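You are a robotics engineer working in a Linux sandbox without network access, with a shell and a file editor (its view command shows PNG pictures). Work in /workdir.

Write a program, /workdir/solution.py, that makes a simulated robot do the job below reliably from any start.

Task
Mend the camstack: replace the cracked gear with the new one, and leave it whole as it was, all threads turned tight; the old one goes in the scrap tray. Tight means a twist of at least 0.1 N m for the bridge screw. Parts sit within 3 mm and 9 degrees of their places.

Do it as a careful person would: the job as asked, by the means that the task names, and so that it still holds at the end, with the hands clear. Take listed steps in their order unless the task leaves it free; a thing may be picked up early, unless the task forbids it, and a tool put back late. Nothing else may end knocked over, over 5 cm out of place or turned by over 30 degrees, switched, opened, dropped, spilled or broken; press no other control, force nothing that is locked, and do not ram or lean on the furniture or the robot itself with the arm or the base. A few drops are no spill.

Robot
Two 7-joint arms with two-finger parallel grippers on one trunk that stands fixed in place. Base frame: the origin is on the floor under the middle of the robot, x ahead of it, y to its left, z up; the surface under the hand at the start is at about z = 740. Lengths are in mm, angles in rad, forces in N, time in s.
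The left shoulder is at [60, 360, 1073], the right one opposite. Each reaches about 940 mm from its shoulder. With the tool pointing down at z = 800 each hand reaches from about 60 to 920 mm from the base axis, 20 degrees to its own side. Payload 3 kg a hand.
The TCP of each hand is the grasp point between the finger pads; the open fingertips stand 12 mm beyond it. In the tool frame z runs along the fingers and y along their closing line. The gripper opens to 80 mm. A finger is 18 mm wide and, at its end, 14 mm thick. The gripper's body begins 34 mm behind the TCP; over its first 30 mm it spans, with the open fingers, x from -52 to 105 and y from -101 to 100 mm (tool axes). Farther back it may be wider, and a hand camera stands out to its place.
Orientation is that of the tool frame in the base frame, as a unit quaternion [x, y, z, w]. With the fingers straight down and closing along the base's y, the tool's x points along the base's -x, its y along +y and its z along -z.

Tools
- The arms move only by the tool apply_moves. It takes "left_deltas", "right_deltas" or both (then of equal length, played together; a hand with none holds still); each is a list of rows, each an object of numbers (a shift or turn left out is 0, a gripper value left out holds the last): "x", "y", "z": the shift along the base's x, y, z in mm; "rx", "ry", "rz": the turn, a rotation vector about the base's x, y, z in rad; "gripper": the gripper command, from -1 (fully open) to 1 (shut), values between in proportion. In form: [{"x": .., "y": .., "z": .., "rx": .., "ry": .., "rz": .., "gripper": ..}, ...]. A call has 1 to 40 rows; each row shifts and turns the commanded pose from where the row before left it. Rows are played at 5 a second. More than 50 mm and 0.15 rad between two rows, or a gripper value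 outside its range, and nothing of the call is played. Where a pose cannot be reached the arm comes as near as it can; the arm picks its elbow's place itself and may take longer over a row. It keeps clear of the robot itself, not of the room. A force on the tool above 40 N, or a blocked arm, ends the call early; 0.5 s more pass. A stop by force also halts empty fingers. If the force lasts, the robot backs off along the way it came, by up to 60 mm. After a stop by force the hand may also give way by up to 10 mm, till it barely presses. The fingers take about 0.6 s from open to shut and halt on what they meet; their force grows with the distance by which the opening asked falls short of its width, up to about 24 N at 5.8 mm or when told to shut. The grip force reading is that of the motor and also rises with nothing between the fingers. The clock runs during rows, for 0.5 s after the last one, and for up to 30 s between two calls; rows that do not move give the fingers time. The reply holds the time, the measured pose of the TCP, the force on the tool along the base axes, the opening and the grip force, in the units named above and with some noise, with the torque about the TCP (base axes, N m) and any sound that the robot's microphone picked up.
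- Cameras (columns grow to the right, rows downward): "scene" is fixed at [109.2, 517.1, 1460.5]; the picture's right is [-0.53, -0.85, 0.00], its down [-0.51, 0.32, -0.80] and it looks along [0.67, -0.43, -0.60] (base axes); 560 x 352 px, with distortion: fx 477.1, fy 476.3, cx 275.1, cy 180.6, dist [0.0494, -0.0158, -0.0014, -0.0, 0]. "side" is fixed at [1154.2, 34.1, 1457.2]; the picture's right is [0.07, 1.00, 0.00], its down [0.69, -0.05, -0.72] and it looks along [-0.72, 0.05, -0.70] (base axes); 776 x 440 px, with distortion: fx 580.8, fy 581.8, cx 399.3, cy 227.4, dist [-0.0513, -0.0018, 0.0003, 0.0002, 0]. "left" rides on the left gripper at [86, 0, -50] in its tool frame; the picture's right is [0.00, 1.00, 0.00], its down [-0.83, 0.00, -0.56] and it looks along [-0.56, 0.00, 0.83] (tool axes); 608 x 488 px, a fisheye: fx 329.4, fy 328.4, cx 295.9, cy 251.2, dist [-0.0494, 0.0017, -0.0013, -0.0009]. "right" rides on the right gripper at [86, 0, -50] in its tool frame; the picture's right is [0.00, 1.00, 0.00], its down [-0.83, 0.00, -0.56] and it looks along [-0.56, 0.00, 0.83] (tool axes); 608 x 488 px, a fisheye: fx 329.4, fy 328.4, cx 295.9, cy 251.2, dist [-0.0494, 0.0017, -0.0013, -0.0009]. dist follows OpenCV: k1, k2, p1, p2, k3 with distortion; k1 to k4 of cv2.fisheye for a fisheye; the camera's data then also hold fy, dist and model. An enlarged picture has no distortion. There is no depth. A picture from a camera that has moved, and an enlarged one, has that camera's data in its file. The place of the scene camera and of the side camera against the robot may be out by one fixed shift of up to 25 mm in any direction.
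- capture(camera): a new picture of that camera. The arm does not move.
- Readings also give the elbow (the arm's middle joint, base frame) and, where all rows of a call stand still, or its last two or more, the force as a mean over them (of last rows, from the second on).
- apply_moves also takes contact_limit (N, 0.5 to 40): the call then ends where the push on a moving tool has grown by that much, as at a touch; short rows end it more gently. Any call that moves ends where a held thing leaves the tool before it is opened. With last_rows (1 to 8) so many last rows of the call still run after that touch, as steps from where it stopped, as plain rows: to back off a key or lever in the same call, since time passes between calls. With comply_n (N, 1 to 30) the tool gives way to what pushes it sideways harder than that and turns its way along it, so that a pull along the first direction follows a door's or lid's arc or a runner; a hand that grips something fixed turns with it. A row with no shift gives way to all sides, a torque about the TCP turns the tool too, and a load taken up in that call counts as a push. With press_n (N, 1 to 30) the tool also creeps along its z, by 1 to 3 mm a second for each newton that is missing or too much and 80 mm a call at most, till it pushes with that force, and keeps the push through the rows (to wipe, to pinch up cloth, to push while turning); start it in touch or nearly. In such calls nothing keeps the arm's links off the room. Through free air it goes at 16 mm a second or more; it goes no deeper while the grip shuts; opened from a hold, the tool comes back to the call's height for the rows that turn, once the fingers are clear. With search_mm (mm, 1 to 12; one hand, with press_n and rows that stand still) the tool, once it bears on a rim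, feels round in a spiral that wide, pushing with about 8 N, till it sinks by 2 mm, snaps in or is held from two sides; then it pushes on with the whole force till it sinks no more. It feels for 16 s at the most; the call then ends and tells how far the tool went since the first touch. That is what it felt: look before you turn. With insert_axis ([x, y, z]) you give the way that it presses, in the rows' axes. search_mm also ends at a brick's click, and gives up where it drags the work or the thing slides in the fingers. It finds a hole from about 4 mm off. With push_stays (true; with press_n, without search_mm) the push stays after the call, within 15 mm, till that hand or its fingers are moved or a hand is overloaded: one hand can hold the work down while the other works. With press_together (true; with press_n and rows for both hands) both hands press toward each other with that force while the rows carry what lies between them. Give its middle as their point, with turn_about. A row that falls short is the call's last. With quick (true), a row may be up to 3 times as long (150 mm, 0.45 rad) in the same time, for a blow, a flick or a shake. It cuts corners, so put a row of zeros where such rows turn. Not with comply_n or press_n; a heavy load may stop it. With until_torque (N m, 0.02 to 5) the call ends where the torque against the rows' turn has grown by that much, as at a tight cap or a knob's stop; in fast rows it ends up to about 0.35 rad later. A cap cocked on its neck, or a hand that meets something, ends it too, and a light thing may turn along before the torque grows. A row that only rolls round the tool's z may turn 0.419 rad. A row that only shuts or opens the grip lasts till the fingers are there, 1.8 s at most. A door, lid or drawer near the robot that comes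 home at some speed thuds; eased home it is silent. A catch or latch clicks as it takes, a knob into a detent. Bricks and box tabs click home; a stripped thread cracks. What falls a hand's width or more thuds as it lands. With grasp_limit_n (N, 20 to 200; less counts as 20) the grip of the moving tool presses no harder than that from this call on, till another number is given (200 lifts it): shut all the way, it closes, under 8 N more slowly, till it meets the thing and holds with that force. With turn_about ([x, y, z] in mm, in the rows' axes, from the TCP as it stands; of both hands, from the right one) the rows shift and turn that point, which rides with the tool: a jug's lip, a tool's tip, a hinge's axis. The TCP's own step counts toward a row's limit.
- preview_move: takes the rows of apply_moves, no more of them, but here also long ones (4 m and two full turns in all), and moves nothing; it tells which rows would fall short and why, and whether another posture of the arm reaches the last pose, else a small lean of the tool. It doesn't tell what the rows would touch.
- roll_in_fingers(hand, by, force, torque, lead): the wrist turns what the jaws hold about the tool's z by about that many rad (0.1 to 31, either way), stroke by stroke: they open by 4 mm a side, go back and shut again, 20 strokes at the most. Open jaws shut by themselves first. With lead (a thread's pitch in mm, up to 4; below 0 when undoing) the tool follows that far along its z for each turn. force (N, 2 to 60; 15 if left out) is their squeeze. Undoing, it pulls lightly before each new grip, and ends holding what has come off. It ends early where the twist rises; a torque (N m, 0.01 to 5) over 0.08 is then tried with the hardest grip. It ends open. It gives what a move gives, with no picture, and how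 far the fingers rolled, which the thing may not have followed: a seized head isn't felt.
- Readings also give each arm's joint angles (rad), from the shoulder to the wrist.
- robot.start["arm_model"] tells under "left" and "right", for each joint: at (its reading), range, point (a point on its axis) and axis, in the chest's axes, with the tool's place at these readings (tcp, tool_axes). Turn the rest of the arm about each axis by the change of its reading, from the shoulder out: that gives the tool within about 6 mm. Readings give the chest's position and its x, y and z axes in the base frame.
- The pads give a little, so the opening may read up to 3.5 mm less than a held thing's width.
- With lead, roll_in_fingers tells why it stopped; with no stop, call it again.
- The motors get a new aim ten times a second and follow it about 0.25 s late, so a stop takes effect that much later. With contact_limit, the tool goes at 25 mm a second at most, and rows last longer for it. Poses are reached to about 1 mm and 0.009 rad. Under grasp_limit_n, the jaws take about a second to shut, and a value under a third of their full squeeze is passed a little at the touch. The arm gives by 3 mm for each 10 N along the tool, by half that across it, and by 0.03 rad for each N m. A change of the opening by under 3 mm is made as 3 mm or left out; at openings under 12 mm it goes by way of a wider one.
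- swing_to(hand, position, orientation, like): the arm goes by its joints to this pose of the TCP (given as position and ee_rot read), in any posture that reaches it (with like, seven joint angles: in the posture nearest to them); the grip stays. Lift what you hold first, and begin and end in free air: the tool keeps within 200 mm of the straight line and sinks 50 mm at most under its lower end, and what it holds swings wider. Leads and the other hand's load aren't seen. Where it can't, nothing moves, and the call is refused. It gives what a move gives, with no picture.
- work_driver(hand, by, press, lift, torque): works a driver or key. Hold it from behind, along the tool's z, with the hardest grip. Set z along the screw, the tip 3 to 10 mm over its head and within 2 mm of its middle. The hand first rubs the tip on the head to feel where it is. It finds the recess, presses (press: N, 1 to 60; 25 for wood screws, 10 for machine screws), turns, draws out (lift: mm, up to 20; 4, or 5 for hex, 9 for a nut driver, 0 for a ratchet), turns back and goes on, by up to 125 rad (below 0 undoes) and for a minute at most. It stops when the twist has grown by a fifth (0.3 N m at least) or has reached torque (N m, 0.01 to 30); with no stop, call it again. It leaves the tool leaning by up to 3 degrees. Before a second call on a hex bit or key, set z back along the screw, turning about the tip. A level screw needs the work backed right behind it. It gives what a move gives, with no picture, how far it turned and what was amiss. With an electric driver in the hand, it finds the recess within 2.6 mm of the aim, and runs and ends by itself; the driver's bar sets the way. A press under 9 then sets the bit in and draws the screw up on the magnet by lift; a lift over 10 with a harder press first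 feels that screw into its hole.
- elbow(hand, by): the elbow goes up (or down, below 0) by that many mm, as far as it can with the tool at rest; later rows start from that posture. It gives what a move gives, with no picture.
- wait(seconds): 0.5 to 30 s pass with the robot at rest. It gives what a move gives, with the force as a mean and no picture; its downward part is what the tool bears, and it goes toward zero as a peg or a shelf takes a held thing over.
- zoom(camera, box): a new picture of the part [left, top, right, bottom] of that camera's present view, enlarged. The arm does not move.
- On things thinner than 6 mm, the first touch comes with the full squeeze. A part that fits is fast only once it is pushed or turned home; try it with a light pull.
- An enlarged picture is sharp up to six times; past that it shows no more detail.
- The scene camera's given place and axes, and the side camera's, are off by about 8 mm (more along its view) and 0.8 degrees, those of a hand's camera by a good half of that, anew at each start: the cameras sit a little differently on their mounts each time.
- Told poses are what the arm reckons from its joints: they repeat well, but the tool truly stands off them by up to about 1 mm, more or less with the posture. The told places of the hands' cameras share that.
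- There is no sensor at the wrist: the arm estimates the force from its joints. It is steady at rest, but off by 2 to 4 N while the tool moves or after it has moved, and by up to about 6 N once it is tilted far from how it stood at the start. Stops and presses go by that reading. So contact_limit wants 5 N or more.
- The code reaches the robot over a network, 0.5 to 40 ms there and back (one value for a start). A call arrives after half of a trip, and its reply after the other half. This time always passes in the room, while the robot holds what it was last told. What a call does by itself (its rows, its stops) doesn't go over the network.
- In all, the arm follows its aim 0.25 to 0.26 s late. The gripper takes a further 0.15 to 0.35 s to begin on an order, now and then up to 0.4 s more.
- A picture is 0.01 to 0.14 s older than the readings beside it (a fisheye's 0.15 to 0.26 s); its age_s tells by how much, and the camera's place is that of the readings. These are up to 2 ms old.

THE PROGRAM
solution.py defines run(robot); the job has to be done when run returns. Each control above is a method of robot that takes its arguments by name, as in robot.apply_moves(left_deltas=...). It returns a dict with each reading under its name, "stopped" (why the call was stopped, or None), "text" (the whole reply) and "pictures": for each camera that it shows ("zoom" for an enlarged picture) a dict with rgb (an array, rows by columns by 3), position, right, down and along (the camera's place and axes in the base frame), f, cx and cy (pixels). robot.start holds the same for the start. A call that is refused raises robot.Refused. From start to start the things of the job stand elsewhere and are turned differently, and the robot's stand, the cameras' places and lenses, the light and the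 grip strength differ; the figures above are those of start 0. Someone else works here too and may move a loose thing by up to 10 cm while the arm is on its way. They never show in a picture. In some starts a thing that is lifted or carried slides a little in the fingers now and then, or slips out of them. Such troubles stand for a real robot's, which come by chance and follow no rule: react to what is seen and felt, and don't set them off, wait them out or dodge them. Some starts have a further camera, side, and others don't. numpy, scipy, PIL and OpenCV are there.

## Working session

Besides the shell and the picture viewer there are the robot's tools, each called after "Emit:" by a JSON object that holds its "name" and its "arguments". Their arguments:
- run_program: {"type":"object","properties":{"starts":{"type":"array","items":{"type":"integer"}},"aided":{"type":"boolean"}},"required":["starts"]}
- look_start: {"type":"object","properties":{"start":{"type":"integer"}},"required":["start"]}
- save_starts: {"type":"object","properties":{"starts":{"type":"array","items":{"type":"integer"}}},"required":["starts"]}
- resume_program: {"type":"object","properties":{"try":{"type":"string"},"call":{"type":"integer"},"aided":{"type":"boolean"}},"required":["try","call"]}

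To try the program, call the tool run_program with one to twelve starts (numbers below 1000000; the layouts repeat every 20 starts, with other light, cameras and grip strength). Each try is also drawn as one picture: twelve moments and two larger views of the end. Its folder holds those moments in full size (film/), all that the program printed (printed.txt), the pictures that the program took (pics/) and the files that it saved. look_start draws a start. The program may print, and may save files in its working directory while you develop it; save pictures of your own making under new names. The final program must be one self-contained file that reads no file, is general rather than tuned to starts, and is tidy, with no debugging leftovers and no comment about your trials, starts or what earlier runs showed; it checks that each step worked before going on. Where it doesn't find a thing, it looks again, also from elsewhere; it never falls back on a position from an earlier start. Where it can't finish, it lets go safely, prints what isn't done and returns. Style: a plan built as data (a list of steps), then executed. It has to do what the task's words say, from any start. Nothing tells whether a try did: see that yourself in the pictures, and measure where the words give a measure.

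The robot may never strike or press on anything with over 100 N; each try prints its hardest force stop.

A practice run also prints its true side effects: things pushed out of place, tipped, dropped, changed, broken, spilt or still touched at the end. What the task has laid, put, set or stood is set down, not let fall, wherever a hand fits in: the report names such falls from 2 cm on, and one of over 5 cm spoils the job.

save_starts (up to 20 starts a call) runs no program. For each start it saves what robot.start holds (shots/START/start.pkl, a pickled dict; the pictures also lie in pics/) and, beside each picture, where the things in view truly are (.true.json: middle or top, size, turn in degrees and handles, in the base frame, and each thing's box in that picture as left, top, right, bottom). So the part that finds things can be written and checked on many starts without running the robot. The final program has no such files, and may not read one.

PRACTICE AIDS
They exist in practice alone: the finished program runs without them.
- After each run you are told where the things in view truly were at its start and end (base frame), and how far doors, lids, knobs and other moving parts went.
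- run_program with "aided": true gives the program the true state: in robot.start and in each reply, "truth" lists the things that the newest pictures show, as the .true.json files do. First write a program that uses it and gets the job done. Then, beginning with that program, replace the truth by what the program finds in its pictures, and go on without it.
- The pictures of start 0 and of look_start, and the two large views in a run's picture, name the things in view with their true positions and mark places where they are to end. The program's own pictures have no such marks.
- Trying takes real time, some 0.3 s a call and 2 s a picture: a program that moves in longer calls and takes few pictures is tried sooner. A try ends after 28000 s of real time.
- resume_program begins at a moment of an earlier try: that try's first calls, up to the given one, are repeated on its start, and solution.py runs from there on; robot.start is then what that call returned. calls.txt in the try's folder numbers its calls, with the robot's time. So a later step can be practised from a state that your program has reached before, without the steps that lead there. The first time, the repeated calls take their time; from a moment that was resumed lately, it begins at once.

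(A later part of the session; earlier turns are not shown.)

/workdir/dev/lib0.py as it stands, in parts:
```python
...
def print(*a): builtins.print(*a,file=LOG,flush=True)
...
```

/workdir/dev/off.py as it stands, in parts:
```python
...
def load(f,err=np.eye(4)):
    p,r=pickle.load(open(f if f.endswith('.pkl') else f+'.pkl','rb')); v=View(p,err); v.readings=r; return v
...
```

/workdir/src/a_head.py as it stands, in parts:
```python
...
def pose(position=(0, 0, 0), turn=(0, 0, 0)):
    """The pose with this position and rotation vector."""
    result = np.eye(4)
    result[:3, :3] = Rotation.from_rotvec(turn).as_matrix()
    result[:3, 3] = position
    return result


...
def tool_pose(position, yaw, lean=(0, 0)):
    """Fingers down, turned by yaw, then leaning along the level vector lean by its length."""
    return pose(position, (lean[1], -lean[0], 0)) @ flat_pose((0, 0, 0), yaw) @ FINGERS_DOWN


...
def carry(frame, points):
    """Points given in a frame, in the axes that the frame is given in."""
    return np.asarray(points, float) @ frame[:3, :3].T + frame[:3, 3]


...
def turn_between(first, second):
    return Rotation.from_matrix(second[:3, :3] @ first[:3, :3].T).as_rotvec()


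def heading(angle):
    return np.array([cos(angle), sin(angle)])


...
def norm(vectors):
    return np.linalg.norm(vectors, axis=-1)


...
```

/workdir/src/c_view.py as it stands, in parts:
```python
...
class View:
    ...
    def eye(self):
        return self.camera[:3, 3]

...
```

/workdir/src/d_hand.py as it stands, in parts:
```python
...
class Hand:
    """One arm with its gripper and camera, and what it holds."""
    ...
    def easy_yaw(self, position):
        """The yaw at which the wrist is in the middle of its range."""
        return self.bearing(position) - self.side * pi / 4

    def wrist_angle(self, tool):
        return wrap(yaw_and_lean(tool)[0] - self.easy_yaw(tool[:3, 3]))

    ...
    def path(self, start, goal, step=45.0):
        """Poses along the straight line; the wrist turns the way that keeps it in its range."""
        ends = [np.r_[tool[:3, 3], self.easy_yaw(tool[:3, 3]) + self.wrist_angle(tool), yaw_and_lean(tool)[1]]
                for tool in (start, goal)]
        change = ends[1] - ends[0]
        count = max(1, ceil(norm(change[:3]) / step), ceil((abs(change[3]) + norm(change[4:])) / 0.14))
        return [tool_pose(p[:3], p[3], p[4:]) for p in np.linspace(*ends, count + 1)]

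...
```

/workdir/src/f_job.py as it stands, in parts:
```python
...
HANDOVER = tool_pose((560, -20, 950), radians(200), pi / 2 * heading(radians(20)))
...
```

Emit:
{"name": "run_program", "arguments": {"starts": [6,7,9,14,17,18,19,0,1,2,3,8], "aided": true}}

```text
start 6: the program ran to its end; ended at 1288 s after 485 calls; force stops 0; side effects: none; picture: runs/028_start6/film.png
truly, at the start (base frame, mm): new gear middle [758.0, -129.0, 747.0], turned -17.0 degrees; red zigzag cam middle [680.0, 0.0, 783.0], turned -90.0 degrees; yellow scallop cam middle [680.0, 0.0, 794.0], turned -90.0 degrees; green blind hem cam middle [680.0, 0.0, 805.0], turned -90.0 degrees; blue wave cam middle [680.0, 0.0, 816.0], turned -90.0 degrees; bearing bridge middle [680.0, 0.0, 827.0], turned -90.0 degrees; bridge screw middle [680.0, 52.0, 826.0], turned -90.0 degrees; bridge screw middle [680.0, -52.0, 826.0], turned -90.0 degrees; cracked gear middle [680.0, 0.0, 771.0], turned -90.0 degrees; scrap top [616.0, -214.0, 744.0], turned 103.0 degrees; screw block middle [670.0, 320.0, 745.0], turned 0.0 degrees; scrap tray middle [616.0, -214.0, 754.0], turned 103.0 degrees; leaflet middle [930.0, 94.0, 873.0], turned -84.0 degrees; cross screwdriver middle [774.0, -298.0, 755.0], turned 90.0 degrees
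truly, at the end (base frame, mm): new gear middle [680.0, 0.0, 771.0], turned 0.0 degrees; red zigzag cam middle [680.0, 0.0, 784.0], turned -90.0 degrees; yellow scallop cam middle [680.0, 0.0, 795.0], turned -90.0 degrees; green blind hem cam middle [680.0, 0.0, 806.0], turned -90.0 degrees; blue wave cam middle [680.0, 0.0, 817.0], turned -90.0 degrees; bearing bridge middle [680.0, 0.0, 827.0], turned -91.0 degrees; bridge screw middle [680.0, 52.0, 827.0], turned -6.0 degrees; bridge screw middle [680.0, -52.0, 827.0], turned -147.0 degrees; cracked gear middle [460.0, -60.0, 747.0], turned -90.0 degrees; scrap top [616.0, -214.0, 744.0], turned 103.0 degrees; screw block middle [671.0, 320.0, 745.0], turned 0.0 degrees; scrap tray middle [616.0, -214.0, 754.0], turned 103.0 degrees; cross screwdriver middle [724.0, -298.0, 755.0], turned 90.0 degrees
tighten the left screw: the right hand did not get to its aim (out of reach)
tighten the left screw: the right hand did not get to its aim (out of reach)
tighten the left screw: the right hand did not get to its aim (out of reach)
tighten the left screw: the right hand did not get to its aim (out of reach)
tighten the left screw: the right hand did not get to its aim (out of reach)
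tighten the left screw: the right hand did not get to its aim (out of reach)
Not done: tighten the left screw; tighten the right screw; put the screwdriver back; put the cracked gear in the scrap tray; check that the screws are down

start 7: the program ran to its end; ended at 1319 s after 499 calls; force stops 0; side effects: none; picture: runs/028_start7/film.png
truly, at the start (base frame, mm): new gear middle [731.0, -91.0, 747.0], turned -157.0 degrees; red zigzag cam middle [680.0, 50.0, 783.0], turned -90.0 degrees; yellow scallop cam middle [680.0, 50.0, 794.0], turned -90.0 degrees; green blind hem cam middle [680.0, 50.0, 805.0], turned -90.0 degrees; blue wave cam middle [680.0, 50.0, 816.0], turned -90.0 degrees; bearing bridge middle [680.0, 50.0, 827.0], turned -90.0 degrees; bridge screw middle [680.0, 102.0, 826.0], turned -90.0 degrees; bridge screw middle [680.0, -2.0, 826.0], turned -90.0 degrees; cracked gear middle [680.0, 50.0, 771.0], turned -90.0 degrees; scrap top [598.0, -211.0, 744.0], turned -81.0 degrees; scrap tray middle [598.0, -211.0, 754.0], turned -81.0 degrees; cross screwdriver middle [744.0, -241.0, 755.0], turned 57.0 degrees; screw block middle [670.0, 370.0, 745.0], turned 0.0 degrees
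truly, at the end (base frame, mm): new gear middle [680.0, 50.0, 771.0], turned 180.0 degrees; red zigzag cam middle [680.0, 50.0, 784.0], turned -90.0 degrees; yellow scallop cam middle [680.0, 50.0, 795.0], turned -90.0 degrees; green blind hem cam middle [680.0, 50.0, 806.0], turned -90.0 degrees; blue wave cam middle [680.0, 50.0, 817.0], turned -92.0 degrees; bearing bridge middle [680.0, 51.0, 827.0], turned -89.0 degrees; bridge screw middle [680.0, 102.0, 827.0], turned 131.0 degrees; bridge screw middle [680.0, -2.0, 827.0], turned -95.0 degrees; cracked gear middle [481.0, 400.0, 747.0], turned -90.0 degrees; scrap top [598.0, -211.0, 744.0], turned -81.0 degrees; screw block middle [672.0, 370.0, 745.0], turned 0.0 degrees; scrap tray middle [598.0, -211.0, 754.0], turned -81.0 degrees; cross screwdriver middle [698.0, -298.0, 755.0], turned 90.0 degrees
put in the left screw: the tip of the left screw could not be made out
put in the left screw: the tip of the left screw could not be made out
tighten the left screw: the right hand did not get to its aim (out of reach)
tighten the left screw: the right hand did not get to its aim (out of reach)
tighten the left screw: the right hand did not get to its aim (out of reach)
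tighten the left screw: the right hand did not get to its aim (out of reach)
tighten the left screw: the right hand did not get to its aim (out of reach)
tighten the left screw: the right hand did not get to its aim (out of reach)
Not done: tighten the left screw; tighten the right screw; put the screwdriver back; put the cracked gear in the scrap tray; check that the screws are down

start 9: the program ran to its end; ended at 1241 s after 465 calls; force stops 0; side effects: none; picture: runs/028_start9/film.png
truly, at the start (base frame, mm): new gear middle [604.0, -88.0, 747.0], turned -32.0 degrees; red zigzag cam middle [730.0, 50.0, 783.0], turned -90.0 degrees; yellow scallop cam middle [730.0, 50.0, 794.0], turned -90.0 degrees; green blind hem cam middle [730.0, 50.0, 805.0], turned -90.0 degrees; blue wave cam middle [730.0, 50.0, 816.0], turned -90.0 degrees; bearing bridge middle [730.0, 50.0, 827.0], turned -90.0 degrees; bridge screw middle [730.0, 102.0, 826.0], turned -90.0 degrees; bridge screw middle [730.0, -2.0, 826.0], turned -90.0 degrees; cracked gear middle [730.0, 50.0, 771.0], turned -90.0 degrees; scrap top [611.0, -230.0, 744.0], turned -58.0 degrees; scrap tray middle [611.0, -230.0, 754.0], turned -58.0 degrees; cross screwdriver middle [832.0, -245.0, 755.0], turned 79.0 degrees; screw block middle [720.0, 370.0, 745.0], turned 0.0 degrees
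truly, at the end (base frame, mm): new gear middle [730.0, 50.0, 771.0], turned 1.0 degrees; red zigzag cam middle [730.0, 50.0, 784.0], turned -91.0 degrees; yellow scallop cam middle [730.0, 50.0, 795.0], turned -90.0 degrees; green blind hem cam middle [730.0, 50.0, 806.0], turned -90.0 degrees; blue wave cam middle [730.0, 50.0, 817.0], turned -90.0 degrees; bearing bridge middle [729.0, 50.0, 827.0], turned -90.0 degrees; bridge screw middle [730.0, 102.0, 827.0], turned 56.0 degrees; bridge screw middle [730.0, -2.0, 827.0], turned -72.0 degrees; cracked gear middle [480.0, 80.0, 747.0], turned -90.0 degrees; scrap top [611.0, -230.0, 744.0], turned -58.0 degrees; scrap tray middle [611.0, -230.0, 754.0], turned -58.0 degrees; screw block middle [719.0, 371.0, 745.0], turned 0.0 degrees; cross screwdriver middle [718.0, -297.0, 755.0], turned 89.0 degrees
tighten the left screw: the right hand did not get to its aim (out of reach)
tighten the left screw: the right hand did not get to its aim (out of reach)
tighten the left screw: the right hand did not get to its aim (out of reach)
tighten the left screw: the right hand did not get to its aim (out of reach)
tighten the left screw: the right hand did not get to its aim (out of reach)
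tighten the left screw: the right hand did not get to its aim (out of reach)
Not done: tighten the left screw; tighten the right screw; put the screwdriver back; put the cracked gear in the scrap tray; check that the screws are down

start 14: the program ran to its end; ended at 1290 s after 479 calls; force stops 0; side effects: none; picture: runs/028_start14/film.png
truly, at the start (base frame, mm): new gear middle [785.0, 225.0, 747.0], turned 36.0 degrees; red zigzag cam middle [730.0, 100.0, 783.0], turned -90.0 degrees; yellow scallop cam middle [730.0, 100.0, 794.0], turned -90.0 degrees; green blind hem cam middle [730.0, 100.0, 805.0], turned -90.0 degrees; blue wave cam middle [730.0, 100.0, 816.0], turned -90.0 degrees; bearing bridge middle [730.0, 100.0, 827.0], turned -90.0 degrees; bridge screw middle [730.0, 152.0, 826.0], turned -90.0 degrees; bridge screw middle [730.0, 48.0, 826.0], turned -90.0 degrees; cracked gear middle [730.0, 100.0, 771.0], turned -90.0 degrees; scrap top [593.0, -115.0, 744.0], turned -96.0 degrees; cross screwdriver middle [748.0, -217.0, 755.0], turned 87.0 degrees; scrap tray middle [593.0, -115.0, 754.0], turned -96.0 degrees
truly, at the end (base frame, mm): new gear middle [730.0, 100.0, 771.0], turned -90.0 degrees; red zigzag cam middle [730.0, 100.0, 784.0], turned -90.0 degrees; yellow scallop cam middle [730.0, 100.0, 795.0], turned -90.0 degrees; green blind hem cam middle [730.0, 101.0, 806.0], turned -90.0 degrees; blue wave cam middle [730.0, 101.0, 817.0], turned -90.0 degrees; bearing bridge middle [730.0, 101.0, 827.0], turned -89.0 degrees; bridge screw middle [730.0, 152.0, 827.0], turned 112.0 degrees; bridge screw middle [730.0, 48.0, 826.0], turned -84.0 degrees; cracked gear middle [480.0, 120.0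, 747.0], turned -90.0 degrees; scrap top [593.0, -115.0, 744.0], turned -96.0 degrees; cross screwdriver middle [643.0, -318.0, 755.0], turned 90.0 degrees; screw block middle [722.0, 420.0, 745.0], turned 0.0 degrees; scrap tray middle [593.0, -115.0, 754.0], turned -96.0 degrees
put on the red cam: the fingers did not get hold of the red cam
put on the red cam: the red cam is not where it was
tighten the left screw: the right hand did not get to its aim (out of reach)
tighten the left screw: the right hand did not get to its aim (out of reach)
tighten the left screw: the right hand did not get to its aim (out of reach)
tighten the left screw: the right hand did not get to its aim (out of reach)
tighten the left screw: the right hand did not get to its aim (out of reach)
tighten the left screw: the right hand did not get to its aim (out of reach)
Not done: tighten the left screw; tighten the right screw; put the screwdriver back; put the cracked gear in the scrap tray; check that the screws are down

start 17: the program ran to its end; ended at 1274 s after 484 calls; force stops 1, the hardest at 40 N; side effects: none; picture: runs/028_start17/film.png
truly, at the start (base frame, mm): new gear middle [596.0, 0.0, 747.0], turned 115.0 degrees; red zigzag cam middle [680.0, 100.0, 783.0], turned -90.0 degrees; yellow scallop cam middle [680.0, 100.0, 794.0], turned -90.0 degrees; green blind hem cam middle [680.0, 100.0, 805.0], turned -90.0 degrees; blue wave cam middle [680.0, 100.0, 816.0], turned -90.0 degrees; bearing bridge middle [680.0, 100.0, 827.0], turned -90.0 degrees; bridge screw middle [680.0, 152.0, 826.0], turned -90.0 degrees; bridge screw middle [680.0, 48.0, 826.0], turned -90.0 degrees; cracked gear middle [680.0, 100.0, 771.0], turned -90.0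 degrees; scrap top [621.0, -144.0, 744.0], turned 165.0 degrees; scrap tray middle [621.0, -144.0, 754.0], turned 165.0 degrees; screw block middle [670.0, 420.0, 745.0], turned 0.0 degrees; cross screwdriver middle [813.0, -182.0, 755.0], turned 64.0 degrees; leaflet middle [947.0, 205.0, 873.0], turned -81.0 degrees
truly, at the end (base frame, mm): new gear middle [680.0, 100.0, 771.0], turned -1.0 degrees; red zigzag cam middle [680.0, 100.0, 784.0], turned -90.0 degrees; yellow scallop cam middle [680.0, 101.0, 795.0], turned -90.0 degrees; green blind hem cam middle [680.0, 100.0, 806.0], turned -90.0 degrees; blue wave cam middle [680.0, 100.0, 817.0], turned -90.0 degrees; bearing bridge middle [680.0, 100.0, 827.0], turned -89.0 degrees; bridge screw middle [680.0, 152.0, 827.0], turned -179.0 degrees; bridge screw middle [680.0, 48.0, 827.0], turned 55.0 degrees; cracked gear middle [700.0, 279.0, 747.0], turned -90.0 degrees; scrap top [621.0, -144.0, 744.0], turned 165.0 degrees; cross screwdriver middle [639.0, -337.0, 755.0], turned 90.0 degrees; screw block middle [671.0, 420.0, 745.0], turned 0.0 degrees; scrap tray middle [621.0, -144.0, 754.0], turned 165.0 degrees
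tighten the left screw: the right hand did not get to its aim (out of reach)
tighten the left screw: the right hand did not get to its aim (out of reach)
tighten the left screw: the right hand did not get to its aim (out of reach)
tighten the left screw: the right hand did not get to its aim (out of reach)
tighten the left screw: the right hand did not get to its aim (out of reach)
tighten the left screw: the right hand did not get to its aim (out of reach)
Not done: tighten the left screw; tighten the right screw; put the screwdriver back; put the cracked gear in the scrap tray; check that the screws are down

start 18: the program ran to its end; ended at 901 s after 396 calls; force stops 0; side effects: none; picture: runs/028_start18/film.png
truly, at the start (base frame, mm): new gear middle [789.0, -43.0, 747.0], turned -124.0 degrees; red zigzag cam middle [680.0, 0.0, 783.0], turned -90.0 degrees; yellow scallop cam middle [680.0, 0.0, 794.0], turned -90.0 degrees; green blind hem cam middle [680.0, 0.0, 805.0], turned -90.0 degrees; blue wave cam middle [680.0, 0.0, 816.0], turned -90.0 degrees; bearing bridge middle [680.0, 0.0, 827.0], turned -90.0 degrees; bridge screw middle [680.0, 52.0, 826.0], turned -90.0 degrees; bridge screw middle [680.0, -52.0, 826.0], turned -90.0 degrees; cracked gear middle [680.0, 0.0, 771.0], turned -90.0 degrees; scrap top [571.0, -204.0, 744.0], turned -90.0 degrees; screw block middle [670.0, 320.0, 745.0], turned 0.0 degrees; scrap tray middle [571.0, -204.0, 754.0], turned -90.0 degrees; cross screwdriver middle [788.0, -210.0, 755.0], turned 86.0 degrees
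truly, at the end (base frame, mm): new gear middle [680.0, 0.0, 771.0], turned -90.0 degrees; red zigzag cam middle [680.0, 0.0, 784.0], turned -88.0 degrees; yellow scallop cam middle [680.0, 0.0, 795.0], turned -90.0 degrees; green blind hem cam middle [680.0, 0.0, 806.0], turned -90.0 degrees; blue wave cam middle [680.0, 0.0, 817.0], turned -90.0 degrees; bearing bridge middle [680.0, 0.0, 827.0], turned -90.0 degrees; bridge screw middle [521.0, 141.0, 748.0], turned 107.0 degrees; bridge screw middle [650.0, 321.0, 751.0], turned 44.0 degrees; cracked gear middle [480.0, -62.0, 747.0], turned -91.0 degrees; scrap top [571.0, -204.0, 744.0], turned -90.0 degrees; screw block middle [671.0, 320.0, 745.0], turned 0.0 degrees; scrap tray middle [571.0, -204.0, 754.0], turned -90.0 degrees; cross screwdriver middle [680.0, -277.0, 755.0], turned 91.0 degrees
take off the red cam: the red cam has left the fingers
put in the left screw: the tip of the left screw could not be made out
put in the left screw: the tip of the left screw could not be made out
put in the left screw: the tip of the left screw could not be made out
put in the left screw: the tip of the left screw could not be made out
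put in the left screw: the tip of the left screw could not be made out
put in the left screw: the tip of the left screw could not be made out
Not done: put in the left screw; put in the right screw; run in the left screw; run in the right screw; tighten the left screw; tighten the right screw; put the screwdriver back; put the cracked gear in the scrap tray; check that the screws are down

start 19: the program ran to its end; ended at 1263 s after 484 calls; force stops 0; side effects: none; picture: runs/028_start19/film.png
truly, at the start (base frame, mm): new gear middle [741.0, -91.0, 747.0], turned 180.0 degrees; red zigzag cam middle [680.0, 100.0, 783.0], turned -90.0 degrees; yellow scallop cam middle [680.0, 100.0, 794.0], turned -90.0 degrees; green blind hem cam middle [680.0, 100.0, 805.0], turned -90.0 degrees; blue wave cam middle [680.0, 100.0, 816.0], turned -90.0 degrees; bearing bridge middle [680.0, 100.0, 827.0], turned -90.0 degrees; bridge screw middle [680.0, 152.0, 826.0], turned -90.0 degrees; bridge screw middle [680.0, 48.0, 826.0], turned -90.0 degrees; cracked gear middle [680.0, 100.0, 771.0], turned -90.0 degrees; scrap top [528.0, 14.0, 744.0], turned -128.0 degrees; scrap tray middle [528.0, 14.0, 754.0], turned -128.0 degrees; cross screwdriver middle [711.0, -243.0, 755.0], turned 76.0 degrees; screw block middle [670.0, 420.0, 745.0], turned 0.0 degrees
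truly, at the end (base frame, mm): new gear middle [680.0, 100.0, 771.0], turned -180.0 degrees; red zigzag cam middle [680.0, 100.0, 784.0], turned -90.0 degrees; yellow scallop cam middle [680.0, 100.0, 795.0], turned -90.0 degrees; green blind hem cam middle [680.0, 100.0, 806.0], turned -90.0 degrees; blue wave cam middle [679.0, 100.0, 817.0], turned -90.0 degrees; bearing bridge middle [680.0, 101.0, 827.0], turned -89.0 degrees; bridge screw middle [680.0, 152.0, 827.0], turned -143.0 degrees; bridge screw middle [680.0, 48.0, 827.0], turned -75.0 degrees; cracked gear middle [480.0, 461.0, 747.0], turned -90.0 degrees; scrap top [528.0, 14.0, 744.0], turned -128.0 degrees; cross screwdriver middle [639.0, -299.0, 755.0], turned 89.0 degrees; screw block middle [672.0, 421.0, 745.0], turned 0.0 degrees
tighten the left screw: the right hand did not get to its aim (out of reach)
tighten the left screw: the right hand did not get to its aim (out of reach)
tighten the left screw: the right hand did not get to its aim (out of reach)
tighten the left screw: the right hand did not get to its aim (out of reach)
tighten the left screw: the right hand did not get to its aim (out of reach)
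tighten the left screw: the right hand did not get to its aim (out of reach)
Not done: tighten the left screw; tighten the right screw; put the screwdriver back; put the cracked gear in the scrap tray; check that the screws are down

start 0: the program ran to its end; ended at 1393 s after 509 calls; force stops 0; side effects: none; picture: runs/028_start0/film.png
truly, at the start (base frame, mm): new gear middle [717.0, -88.0, 747.0], turned 34.0 degrees; red zigzag cam middle [680.0, 100.0, 783.0], turned -90.0 degrees; yellow scallop cam middle [680.0, 100.0, 794.0], turned -90.0 degrees; green blind hem cam middle [680.0, 100.0, 805.0], turned -90.0 degrees; blue wave cam middle [680.0, 100.0, 816.0], turned -90.0 degrees; bearing bridge middle [680.0, 100.0, 827.0], turned -90.0 degrees; bridge screw middle [680.0, 152.0, 826.0], turned -90.0 degrees; bridge screw middle [680.0, 48.0, 826.0], turned -90.0 degrees; cracked gear middle [680.0, 100.0, 771.0], turned -90.0 degrees; scrap top [545.0, -176.0, 744.0], turned -53.0 degrees; scrap tray middle [545.0, -176.0, 754.0], turned -53.0 degrees; leaflet middle [847.0, 221.0, 873.0], turned -84.0 degrees; screw block middle [670.0, 420.0, 745.0], turned 0.0 degrees; cross screwdriver middle [827.0, -139.0, 755.0], turned 104.0 degrees
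truly, at the end (base frame, mm): new gear middle [680.0, 100.0, 771.0], turned 1.0 degrees; red zigzag cam middle [680.0, 100.0, 784.0], turned -90.0 degrees; yellow scallop cam middle [680.0, 100.0, 795.0], turned -90.0 degrees; green blind hem cam middle [680.0, 100.0, 806.0], turned -90.0 degrees; blue wave cam middle [680.0, 100.0, 817.0], turned -90.0 degrees; bearing bridge middle [680.0, 100.0, 827.0], turned -89.0 degrees; bridge screw middle [680.0, 152.0, 827.0], turned 106.0 degrees; bridge screw middle [680.0, 48.0, 827.0], turned -86.0 degrees; cracked gear middle [480.0, 440.0, 747.0], turned -89.0 degrees; scrap top [545.0, -176.0, 744.0], turned -53.0 degrees; cross screwdriver middle [660.0, -298.0, 755.0], turned 90.0 degrees; screw block middle [671.0, 421.0, 745.0], turned 0.0 degrees; scrap tray middle [545.0, -176.0, 754.0], turned -53.0 degrees
tighten the left screw: the right hand did not get to its aim (out of reach)
tighten the left screw: the right hand did not get to its aim (out of reach)
tighten the left screw: the right hand did not get to its aim (out of reach)
tighten the left screw: the right hand did not get to its aim (out of reach)
tighten the left screw: the right hand did not get to its aim (out of reach)
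tighten the left screw: the right hand did not get to its aim (out of reach)
Not done: tighten the left screw; tighten the right screw; put the screwdriver back; put the cracked gear in the scrap tray; check that the screws are down

start 1: the program ran to its end; ended at 1264 s after 462 calls; force stops 0; side effects: none; picture: runs/028_start1/film.png
truly, at the start (base frame, mm): new gear middle [620.0, -99.0, 747.0], turned -171.0 degrees; red zigzag cam middle [730.0, 0.0, 783.0], turned -90.0 degrees; yellow scallop cam middle [730.0, 0.0, 794.0], turned -90.0 degrees; green blind hem cam middle [730.0, 0.0, 805.0], turned -90.0 degrees; blue wave cam middle [730.0, 0.0, 816.0], turned -90.0 degrees; bearing bridge middle [730.0, 0.0, 827.0], turned -90.0 degrees; bridge screw middle [730.0, 52.0, 826.0], turned -90.0 degrees; bridge screw middle [730.0, -52.0, 826.0], turned -90.0 degrees; cracked gear middle [730.0, 0.0, 771.0], turned -90.0 degrees; scrap top [681.0, -323.0, 744.0], turned -163.0 degrees; scrap tray middle [681.0, -323.0, 754.0], turned -163.0 degrees; screw block middle [720.0, 320.0, 745.0], turned 0.0 degrees; cross screwdriver middle [822.0, -177.0, 755.0], turned 83.0 degrees
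truly, at the end (base frame, mm): new gear middle [730.0, 0.0, 771.0], turned 180.0 degrees; red zigzag cam middle [730.0, 0.0, 784.0], turned -89.0 degrees; yellow scallop cam middle [730.0, 0.0, 795.0], turned -90.0 degrees; green blind hem cam middle [730.0, 0.0, 806.0], turned -90.0 degrees; blue wave cam middle [730.0, 0.0, 817.0], turned -90.0 degrees; bearing bridge middle [730.0, 0.0, 827.0], turned -90.0 degrees; bridge screw middle [730.0, 52.0, 827.0], turned -48.0 degrees; bridge screw middle [730.0, -52.0, 827.0], turned 162.0 degrees; cracked gear middle [602.0, 259.0, 747.0], turned -90.0 degrees; scrap top [681.0, -323.0, 744.0], turned -163.0 degrees; cross screwdriver middle [566.0, -298.0, 755.0], turned 96.0 degrees; scrap tray middle [681.0, -323.0, 754.0], turned -163.0 degrees; screw block middle [721.0, 320.0, 745.0], turned 0.0 degrees
tighten the left screw: the right hand did not get to its aim (out of reach)
tighten the left screw: the right hand did not get to its aim (out of reach)
tighten the left screw: the right hand did not get to its aim (out of reach)
tighten the left screw: the right hand did not get to its aim (out of reach)
tighten the left screw: the right hand did not get to its aim (out of reach)
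tighten the left screw: the right hand did not get to its aim (out of reach)
Not done: tighten the left screw; tighten the right screw; put the screwdriver back; put the cracked gear in the scrap tray; check that the screws are down

start 2: the program ran to its end; ended at 1417 s after 526 calls; force stops 0; side effects: cs driver is still touched; picture: runs/028_start2/film.png
truly, at the start (base frame, mm): new gear middle [631.0, -13.0, 747.0], turned 80.0 degrees; red zigzag cam middle [730.0, 50.0, 783.0], turned -90.0 degrees; yellow scallop cam middle [730.0, 50.0, 794.0], turned -90.0 degrees; green blind hem cam middle [730.0, 50.0, 805.0], turned -90.0 degrees; blue wave cam middle [730.0, 50.0, 816.0], turned -90.0 degrees; bearing bridge middle [730.0, 50.0, 827.0], turned -90.0 degrees; bridge screw middle [730.0, 102.0, 826.0], turned -90.0 degrees; bridge screw middle [730.0, -2.0, 826.0], turned -90.0 degrees; cracked gear middle [730.0, 50.0, 771.0], turned -90.0 degrees; scrap top [627.0, -205.0, 744.0], turned 0.0 degrees; scrap tray middle [627.0, -205.0, 754.0], turned 0.0 degrees; screw block middle [720.0, 370.0, 745.0], turned 0.0 degrees; cross screwdriver middle [794.0, -227.0, 755.0], turned 120.0 degrees
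truly, at the end (base frame, mm): new gear middle [730.0, 50.0, 771.0], turned -2.0 degrees; red zigzag cam middle [730.0, 50.0, 784.0], turned -90.0 degrees; yellow scallop cam middle [730.0, 50.0, 795.0], turned -90.0 degrees; green blind hem cam middle [730.0, 50.0, 806.0], turned -90.0 degrees; blue wave cam middle [730.0, 51.0, 817.0], turned -90.0 degrees; bearing bridge middle [730.0, 50.0, 827.0], turned -91.0 degrees; bridge screw middle [730.0, 102.0, 826.0], turned -123.0 degrees; bridge screw middle [730.0, -2.0, 826.0], turned -130.0 degrees; cracked gear middle [480.0, 81.0, 747.0], turned -90.0 degrees; scrap top [627.0, -205.0, 744.0], turned 0.0 degrees; cross screwdriver middle [483.0, 397.0, 993.0], turned -42.0 degrees; scrap tray middle [627.0, -205.0, 754.0], turned 0.0 degrees; screw block middle [722.0, 370.0, 745.0], turned 0.0 degrees
tighten the left screw: the right hand did not get to its aim (out of reach)
tighten the left screw: the right hand did not get to its aim (out of reach)
tighten the left screw: the right hand did not get to its aim (out of reach)
tighten the left screw: the right hand did not get to its aim (out of reach)
put the screwdriver back: the right hand did not get hold of the screwdriver
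put the screwdriver back: the right hand did not get to its aim (out of reach)
put the screwdriver back: the right hand did not get to its aim (out of reach)
put the screwdriver back: the right hand did not get to its aim (out of reach)
put the screwdriver back: the right hand did not get to its aim (out of reach)
put the screwdriver back: the right hand did not get to its aim (out of reach)
pass the screwdriver back: the right hand did not get to its aim (out of reach)
pass the screwdriver back: the right hand did not get to its aim (out of reach)
pass the screwdriver back: the right hand did not get to its aim (out of reach)
pass the screwdriver back: the right hand did not get to its aim (out of reach)
pass the screwdriver back: the right hand did not get to its aim (out of reach)
pass the screwdriver back: the right hand did not get to its aim (out of reach)
lay down what the hands hold: there is no room for the screwdriver
lay down what the hands hold: there is no room for the screwdriver
lay down what the hands hold: there is no room for the screwdriver
lay down what the hands hold: there is no room for the screwdriver
lay down what the hands hold: there is no room for the screwdriver
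lay down what the hands hold: there is no room for the screwdriver
move the hands clear: the right hand did not get to its aim (out of reach)
move the hands clear: the right hand did not get to its aim (out of reach)
move the hands clear: the right hand did not get to its aim (out of reach)
move the hands clear: the right hand did not get to its aim (out of reach)
move the hands clear: the right hand did not get to its aim (out of reach)
move the hands clear: the right hand did not get to its aim (out of reach)
Not done: put the screwdriver back; put the cracked gear in the scrap tray; check that the screws are down

start 3: the program ran to its end; ended at 1277 s after 486 calls; force stops 0; side effects: none; picture: runs/028_start3/film.png
truly, at the start (base frame, mm): new gear middle [747.0, -124.0, 747.0], turned 112.0 degrees; red zigzag cam middle [680.0, 50.0, 783.0], turned -90.0 degrees; yellow scallop cam middle [680.0, 50.0, 794.0], turned -90.0 degrees; green blind hem cam middle [680.0, 50.0, 805.0], turned -90.0 degrees; blue wave cam middle [680.0, 50.0, 816.0], turned -90.0 degrees; bearing bridge middle [680.0, 50.0, 827.0], turned -90.0 degrees; bridge screw middle [680.0, 102.0, 826.0], turned -90.0 degrees; bridge screw middle [680.0, -2.0, 826.0], turned -90.0 degrees; cracked gear middle [680.0, 50.0, 771.0], turned -90.0 degrees; scrap top [554.0, -123.0, 744.0], turned 49.0 degrees; scrap tray middle [554.0, -123.0, 754.0], turned 49.0 degrees; screw block middle [670.0, 370.0, 745.0], turned 0.0 degrees; cross screwdriver middle [718.0, -297.0, 755.0], turned 65.0 degrees; leaflet middle [908.0, 162.0, 873.0], turned -86.0 degrees
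truly, at the end (base frame, mm): new gear middle [680.0, 50.0, 771.0], turned 89.0 degrees; red zigzag cam middle [680.0, 50.0, 784.0], turned -90.0 degrees; yellow scallop cam middle [680.0, 50.0, 795.0], turned -90.0 degrees; green blind hem cam middle [680.0, 50.0, 806.0], turned -90.0 degrees; blue wave cam middle [680.0, 50.0, 817.0], turned -90.0 degrees; bearing bridge middle [680.0, 50.0, 827.0], turned -91.0 degrees; bridge screw middle [680.0, 102.0, 827.0], turned 27.0 degrees; bridge screw middle [680.0, -2.0, 828.0], turned -48.0 degrees; cracked gear middle [480.0, 400.0, 747.0], turned -90.0 degrees; scrap top [554.0, -123.0, 744.0], turned 49.0 degrees; cross screwdriver middle [637.0, -297.0, 755.0], turned 90.0 degrees; screw block middle [671.0, 370.0, 745.0], turned 0.0 degrees; scrap tray middle [554.0, -123.0, 754.0], turned 49.0 degrees
tighten the left screw: the right hand did not get to its aim (out of reach)
tighten the left screw: the right hand did not get to its aim (out of reach)
tighten the left screw: the right hand did not get to its aim (out of reach)
tighten the left screw: the right hand did not get to its aim (out of reach)
tighten the left screw: the right hand did not get to its aim (out of reach)
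tighten the left screw: the right hand did not get to its aim (out of reach)
Not done: tighten the left screw; tighten the right screw; put the screwdriver back; put the cracked gear in the scrap tray; check that the screws are down

start 8: the program ran to its end; ended at 1270 s after 482 calls; force stops 0; side effects: none; picture: runs/028_start8/film.png
truly, at the start (base frame, mm): new gear middle [614.0, 110.0, 747.0], turned -73.0 degrees; red zigzag cam middle [780.0, 100.0, 783.0], turned -90.0 degrees; yellow scallop cam middle [780.0, 100.0, 794.0], turned -90.0 degrees; green blind hem cam middle [780.0, 100.0, 805.0], turned -90.0 degrees; blue wave cam middle [780.0, 100.0, 816.0], turned -90.0 degrees; bearing bridge middle [780.0, 100.0, 827.0], turned -90.0 degrees; bridge screw middle [780.0, 152.0, 826.0], turned -90.0 degrees; bridge screw middle [780.0, 48.0, 826.0], turned -90.0 degrees; cracked gear middle [780.0, 100.0, 771.0], turned -90.0 degrees; scrap top [794.0, -102.0, 744.0], turned -111.0 degrees; scrap tray middle [794.0, -102.0, 754.0], turned -111.0 degrees; cross screwdriver middle [902.0, -134.0, 755.0], turned 95.0 degrees
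truly, at the end (base frame, mm): new gear middle [780.0, 101.0, 771.0], turned -90.0 degrees; red zigzag cam middle [780.0, 100.0, 784.0], turned -91.0 degrees; yellow scallop cam middle [780.0, 101.0, 795.0], turned -90.0 degrees; green blind hem cam middle [780.0, 100.0, 806.0], turned -90.0 degrees; blue wave cam middle [780.0, 100.0, 817.0], turned -90.0 degrees; bearing bridge middle [779.0, 101.0, 827.0], turned -89.0 degrees; bridge screw middle [780.0, 152.0, 827.0], turned 144.0 degrees; bridge screw middle [780.0, 48.0, 827.0], turned 179.0 degrees; cracked gear middle [520.0, 121.0, 747.0], turned -90.0 degrees; scrap top [794.0, -102.0, 744.0], turned -111.0 degrees; cross screwdriver middle [638.0, -298.0, 755.0], turned 89.0 degrees; screw block middle [772.0, 421.0, 745.0], turned 0.0 degrees
tighten the left screw: the right hand did not get to its aim (out of reach)
tighten the left screw: the right hand did not get to its aim (out of reach)
tighten the left screw: the right hand did not get to its aim (out of reach)
tighten the left screw: the right hand did not get to its aim (out of reach)
tighten the left screw: the right hand did not get to its aim (out of reach)
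tighten the left screw: the right hand did not get to its aim (out of reach)
Not done: tighten the left screw; tighten the right screw; put the screwdriver back; put the cracked gear in the scrap tray; check that the screws are down
```

```bash
cd /workdir; grep -n -A8 "== step .* tighten the left" runs/028_start6/log.txt | cut -c1-420; grep -B8 -A6 "== step .* take out the left" runs/028_start6/log.txt | tail -7 | cut -c1-200;  grep -A16 "== step .* take out the left" runs/028_start6/log.txt | grep ' r mv' | cut -c1-300; grep -h SHORT runs/028*/log.txt | awk '{print $2,$4,$5,$6,$7}' | sort | uniq -c | sort -rn | head
```

```text
474:== step 26 tighten the left screw t 1236.1 call 453
475-      #454 l mv (680.2 -52.7 867.1 y-78.6 l0.2) err [-0.5  0.2 -0.1] 0.1 w 0.0 F [0.5, 0.1, -0.7] 
476-      #455 l mv (480.0 400.0 1060.0 y-39.6 l0.0) err [ 0.1 -0.4  0.5] 0.3 w 0.0 F [0.4, 0.9, -1.2] 
477-      #456 r mv (560.0 -20.0 950.0 y-160.0 l90.0) err [ -4.6 -19.    4.7] 8.6 w 5.2 F [0.3, -5.4, 3.3] SHORT right hand out of reach, approached as far as the arm can: row 31 (row 31: joint 1, 5 at its end (1 is at the shoulder); short by 7.0 mm and 0.052 rad) | right joints allow a turn about the tool's z of: [2.269, -3.316]
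478-      #457 r mv (560.0 -20.0 950.0 y-160.0 l90.0) err [ -4.5 -13.8   4.5] 6.8 w 5.2 F [0.0, -3.7, 2.4] SHORT right hand out of reach, approached as far as the arm can: row 1 (row 1: joint 1, 5 at its end (1 is at the shoulder); short by 5.0 mm and 0.035 rad) | right joints allow a turn about the tool's z of: [2.269, -3.316]
479-!! FAILED tighten the left screw : the right hand did not get to its aim (out of reach) t 1248.3
480-      #458 r mv (560.0 -20.0 950.0 y-160.0 l90.0) err [-3.6 -6.4  3.8] 3.3 w 5.2 F [0.2, -4.8, 1.7] SHORT right hand out of reach, approached as far as the arm can: row 2 (row 2: joint 1, 5 at its end (1 is at the shoulder); short by 8.0 mm and 0.07 rad) | right joints allow a turn about the tool's z of: [2.443, -3.142]
481-      #459 r mv (560.0 -20.0 950.0 y-160.0 l90.0) err [-3.1 -4.5  3.2] 2.8 w 5.2 F [0.0, -5.8, 3.0] SHORT right hand out of reach, approached as far as the arm can: row 1 (row 1: joint 1, 5 at its end (1 is at the shoulder); short by 7.0 mm and 0.052 rad) | right joints allow a turn about the tool's z of: [2.443, -3.142]
482-!! FAILED tighten the left screw : the right hand did not get to its aim (out of reach) t 1249.9
== step 8 take out the left screw t 210.8 call 81
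      #82 l mv (561.7 -19.3 1038.0 y-160.3 l0.4) err [-0.4  0.1 -0.1] 0.4 w 33.2 F [0.1, -1.2, -0.7] 
    v029 l inspect bit 0.83 OK (561.0 -20.1 867.9 y28.0) moved [-0.5 -0.5 -0. ] [-0.1  0.3  8. ] T[559.0, -20.0, 971.0] y-155 t86 in tool [ -1.1   1.4 170. ]
      #84 l mv (561.7 -19.3 1038.0 y-160.3 l0.6) err [ 0.6 -0.8  0.3] 0.3 w 33.2 F [-0.2, -1.1, -1.1] 
      #85 r mv (484.8 -47.4 950.0 y-160.0 l90.0) err [ 0.1 -0.6  0.4] 0.0 w 30.1 F [0.5, -4.1, 2.3] 
      #86 r mv (560.0 -20.0 950.0 y-160.0 l90.0) err [-0.3 -0.5  0.1] 0.1 w 30.1 F [-0.5, -4.6, 4.1] 
      #89 l mv (562.4 -20.1 1103.3 y-160.3 l0.9) err [-0.5  0.8 -0.2] 0.0 w 54.2 F [0.6, -0.4, -0.9] 
      #85 r mv (484.8 -47.4 950.0 y-160.0 l90.0) err [ 0.1 -0.6  0.4] 0.0 w 30.1 F [0.5, -4.1, 2.3] 
      #86 r mv (560.0 -20.0 950.0 y-160.0 l90.0) err [-0.3 -0.5  0.1] 0.1 w 30.1 F [-0.5, -4.6, 4.1] 
      #90 r mv (484.8 -47.4 950.0 y-160.0 l90.0) err [ 0.2  0.3 -0.8] 0.0 w 5.1 F [0.7, -3.2, 3.1] 
      #92 r mv (480.0 -400.0 1060.0 y39.6 l0.0) err [ 1.1  0.7 -1.3] 0.4 w 5.1 F [-0.3, 0.5, 0.0] 
     65 r (560.0 -20.0 950.0 y-160.0
     34 r (480.0 -400.0 1060.0 y39.5
     10 r (561.1 -19.6 949.9 y-160.0
      8 r (561.1 -19.7 949.9 y-159.7
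      6 r (560.9 -19.8 949.9 y-159.7
      4 r (562.7 -19.1 949.7 y-159.8
      4 r (561.4 -19.7 949.5 y-159.5
      4 r (561.2 -19.8 949.9 y-159.5
      4 r (561.2 -19.7 949.9 y-159.6
      4 r (561.2 -19.5 950.0 y-160.1
```

```bash
cd /workdir; cat > dev/kin.py <<'EOF'
exec(open('/workdir/dev/off.py').read())
S0=pickle.load(open('/workdir/shots/0/start.pkl','rb')); AM=S0['arm_model']
def fk(name,q):
    m=AM[name]; J=m['joints']; T=np.eye(4); 
    for j,a in zip(J,q):
        T=T@pose(j['point'])@pose(turn=np.array(j['axis'])*(a-j['at']))@pose(-np.array(j['point']))
    F=np.eye(4); F[:3,:3]=np.array(m['tool_axes']).T; F[:3,3]=m['tcp']
    return pose(S0['chest position'])@T@F
def rng(name): return np.array([j['range'] for j in AM[name]['joints']])
def ik(name,T,q0,w=1e-3):
    R=rng(name)
    def f(q): F=fk(name,q); return np.r_[(F-T)[:3,3]/100,turn_between(T,F),w*(q-q0)]
    r=least_squares(f,np.clip(q0,R[:,0]+1e-3,R[:,1]-1e-3),bounds=R.T); return r.x,norm(r.fun[:6])
def margin(name,q): R=rng(name); return np.minimum(q-R[:,0],R[:,1]-q)
if __name__=='__main__' and len(sys.argv)==1:
    print(AM['right'].keys())
    for n in('left','right'): print(n,rng(n).tolist(),S0[n+'_joint angles'],fk(n,S0[n+'_joint angles'])[:3,3])
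    print([ (j['axis'],j['point']) for j in AM['right']['joints']])
    rs=np.random.default_rng(0); R=rng('right'); sol=[]
    for _ in range(60):
        q,e=ik('right',HANDOVER,rs.uniform(*R.T))
        if e<2e-3: sol.append(q)
    for q in sorted(sol,key=lambda q:(q[0]))[::2]: print(q,margin('right',q).min().round(2))
EOF
python3 dev/kin.py
```

```text
dict_keys(['at', 'range', 'point', 'axis', 'slides', 'tcp', 'tool_axes'])Traceback (most recent call last):
  File "/workdir/dev/kin.py", line 17, in <module>
    for n in('left','right'): print(n,rng(n).tolist(),S0[n+'_joint angles'],fk(n,S0[n+'_joint angles'])[:3,3])
                                      ~~~^^^
  File "/workdir/dev/kin.py", line 9, in rng
    def rng(name): return np.array([j['range'] for j in AM[name]['joints']])
                                                        ~~~~~~~~^^^^^^^^^^
KeyError: 'joints'
```

```bash
cd /workdir; python3 - <<'EOF'
s=open('dev/kin.py').read()
s=s.replace("AM=S0['arm_model']","AM=S0['arm_model']\nfor m in (AM['left'],AM['right']): m['joints']=[dict(at=a,range=r,point=p,axis=x) for a,r,p,x in zip(m['at'],m['range'],m['point'],m['axis'])]")
s=s.replace("print(AM['right'].keys())","print(AM['right']['tool_axes'])")
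open('dev/kin.py','w').write(s)
EOF
python3 dev/kin.py
```

```text
[[-1.0, -0.0013, 0.0], [-0.0013, 1.0, -0.0006], [0.0, -0.0006, -1.0]]
left [[-2.86234, 2.86234], [-1.72788, 1.72788], [-2.86234, 2.86234], [0.10472, 3.03687], [-2.86234, 2.86234], [-0.57596, 3.12414], [-3.64774, 2.07694]] [0.155, -0.173, 0.11, 2.182, 0.021, 1.131, 0.255] [ 539.97  226.65 1102.46]
right [[-2.86234, 2.86234], [-1.72788, 1.72788], [-2.86234, 2.86234], [0.10472, 3.03687], [-2.86234, 2.86234], [-0.57596, 3.12414], [-3.64774, 2.07694]] [0.154, -0.157, 0.101, 2.269, 0.017, 1.028, 0.243] [ 535.83 -234.49 1063.31]
[([0.0, 0.0, 1.0], [60.0, -360.0, 0.0]), ([-0.1537, 0.9881, 0.0], [60.0, -360.0, 0.0]), ([-0.1538, -0.0239, 0.9878], [11.4, -367.6, 312.2]), ([-0.2509, 0.9679, -0.0156], [90.3, -346.9, 324.9]), ([0.8311, 0.2071, -0.5161], [450.3, -255.6, 197.4]), ([-0.2422, 0.9702, -0.0005], [450.3, -255.6, 197.4]), ([0.0, -0.0006, -1.0], [535.7, -234.4, 90.4])]
[-2.86 -0.31 -2.74  2.44 -2.81  1.21 -0.25] 0.0
[-2.74 -0.3  -2.86  2.43 -2.8   1.2  -0.22] 0.0
[-1.68 -0.4   2.4   2.41 -2.69  1.07  0.06] 0.17
[-1.05 -1.27  1.83  2.3  -2.61  0.63  0.87] 0.25
[-0.91  1.73  1.3   2.44  2.81  1.21 -1.51] 0.0
[-0.87  1.6   1.3   2.44  2.86  1.25 -1.41] 0.0
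[-0.87  1.59  1.3   2.45  2.86  1.25 -1.4 ] 0.0
[-0.87  1.59  1.3   2.45  2.86  1.25 -1.4 ] 0.0
[-0.87  1.59  1.3   2.45  2.86  1.25 -1.4 ] 0.0
[-0.87  1.59  1.3   2.45  2.86  1.25 -1.4 ] 0.0
[-0.87  1.59  1.3   2.45  2.86  1.25 -1.4 ] 0.0
[-0.08  0.39  0.75  2.45 -2.86  1.25 -0.36] 0.0
[-0.08  0.39  0.75  2.45 -2.86  1.25 -0.36] 0.0
[ 0.29  0.31  0.39  2.44 -2.81  1.21 -0.24] 0.05
[ 0.81  0.29 -0.12  2.43 -2.76  1.16 -0.13] 0.11
[ 1.47  0.4  -0.75  2.41 -2.69  1.07  0.06] 0.17
[ 1.69  0.52 -0.96  2.39 -2.65  1.    0.18] 0.21
[ 2.01  0.99 -1.25  2.34 -2.59  0.76  0.6 ] 0.27
[ 2.27 -1.59 -1.85  2.45  2.86  1.25 -1.4 ] 0.0
[ 2.27 -1.59 -1.85  2.45  2.86  1.25 -1.4 ] 0.0
```

```bash
cd /workdir; cat > /tmp/f.py <<'EOF'
sys_argv=__import__('sys').argv.append('x')
exec(open('/workdir/dev/kin.py').read())
r=dict(S0); H=Hand(type('R',(),dict(start=r)),'right',r)
def elbow(q):
    T=np.eye(4)
    for j,a in list(zip(AM['right']['joints'],q))[:3]: T=T@pose(j['point'])@pose(turn=np.array(j['axis'])*(a-j['at']))@pose(-np.array(j['point']))
    return carry(T,AM['right']['point'][3])+S0['chest position']
P=np.array([480,-400,1060.]); PK=tool_pose(P,H.easy_yaw(P)); q0,_=ik('right',PK,np.array(S0['right_joint angles'])); print('park',q0)
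for pos in ((560,-20,950),(560,-120,950),(640,-120,950)):
  for b in (20,45,70,90,110):
    b=radians(b); T=tool_pose(pos,b+pi,pi/2*heading(b)); q=q0; worst=0; mm=9
    for F in H.path(PK,T): q,e=ik('right',F,q); worst=max(worst,e); mm=min(mm,margin('right',q).min())
    print(pos,round(np.degrees(b)),'wrist %.0f'%np.degrees(H.wrist_angle(T)),q,'margin %.2f path %.2f err %.3f'%(margin('right',q).min(),mm,worst),elbow(q).round())
EOF
python3 /tmp/f.py
```

```text
park [ 0.12 -0.38 -0.21  2.49 -0.09  1.02 -0.71]
(560, -20, 950) 20 wrist 121 [-1.09 -1.73  1.88  2.43  0.43 -0.58 -1.69] margin 0.00 path 0.00 err 0.302 [-12. -50. 998.]
(560, -20, 950) 45 wrist 146 [ 2.39 -1.46 -2.08  2.24 -1.14 -0.58 -3.65] margin 0.00 path 0.00 err 0.401 [ 343. -524. 1068.]
(560, -20, 950) 70 wrist 171 [ 2.36 -1.52 -2.06  2.21 -1.27 -0.49 -3.65] margin 0.00 path 0.00 err 0.000 [ 337. -532. 1051.]
(560, -20, 950) 90 wrist -169 [ 0.3   0.46 -0.02  2.16  1.82  1.44  0.5 ] margin 0.87 path 0.55 err 0.000 [ 265. -298. 1319.]
(560, -20, 950) 110 wrist -149 [0.23 0.6  0.01 1.92 1.48 1.63 0.62] margin 1.12 path 0.55 err 0.000 [ 301. -302. 1286.]
(560, -120, 950) 20 wrist 129 [ 2.86 -0.28 -2.4   2.62  0.11 -0.58 -3.37] margin 0.00 path 0.00 err 0.709 [ 216. -347. 1359.]
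(560, -120, 950) 45 wrist 154 [ 2.13 -1.45 -2.12  2.37 -1.25 -0.58 -3.65] margin 0.00 path 0.00 err 0.291 [ 288. -594. 1069.]
(560, -120, 950) 70 wrist 179 [ 1.95 -1.73 -2.02  2.35 -1.49 -0.19 -3.65] margin 0.00 path 0.00 err 0.083 [ 243. -617.  988.]
(560, -120, 950) 90 wrist -161 [ 0.2   0.43 -0.14  2.23  1.67  1.58  0.5 ] margin 0.81 path 0.55 err 0.000 [ 263. -330. 1326.]
(560, -120, 950) 110 wrist -141 [ 0.14  0.58 -0.09  1.96  1.36  1.77  0.57] margin 1.07 path 0.55 err 0.000 [ 300. -334. 1293.]
(640, -120, 950) 20 wrist 133 [ 1.78  1.73 -1.29  2.36  0.39 -0.58 -1.69] margin 0.00 path 0.00 err 0.445 [  72.  -42. 1001.]
(640, -120, 950) 45 wrist 158 [ 2.25 -1.46 -2.08  2.16 -1.15 -0.58 -3.65] margin 0.00 path 0.00 err 0.185 [ 316. -562. 1067.]
(640, -120, 950) 70 wrist -177 [ 0.22  0.46 -0.1   2.17  2.01  1.38  0.48] margin 0.85 path 0.53 err 0.000 [ 269. -322. 1320.]
(640, -120, 950) 90 wrist -157 [ 0.13  0.59 -0.08  1.95  1.65  1.57  0.61] margin 1.09 path 0.55 err 0.000 [ 302. -334. 1290.]
(640, -120, 950) 110 wrist -137 [ 0.08  0.76 -0.04  1.64  1.36  1.8   0.71] margin 0.97 path 0.55 err 0.000 [ 337. -342. 1245.]
```

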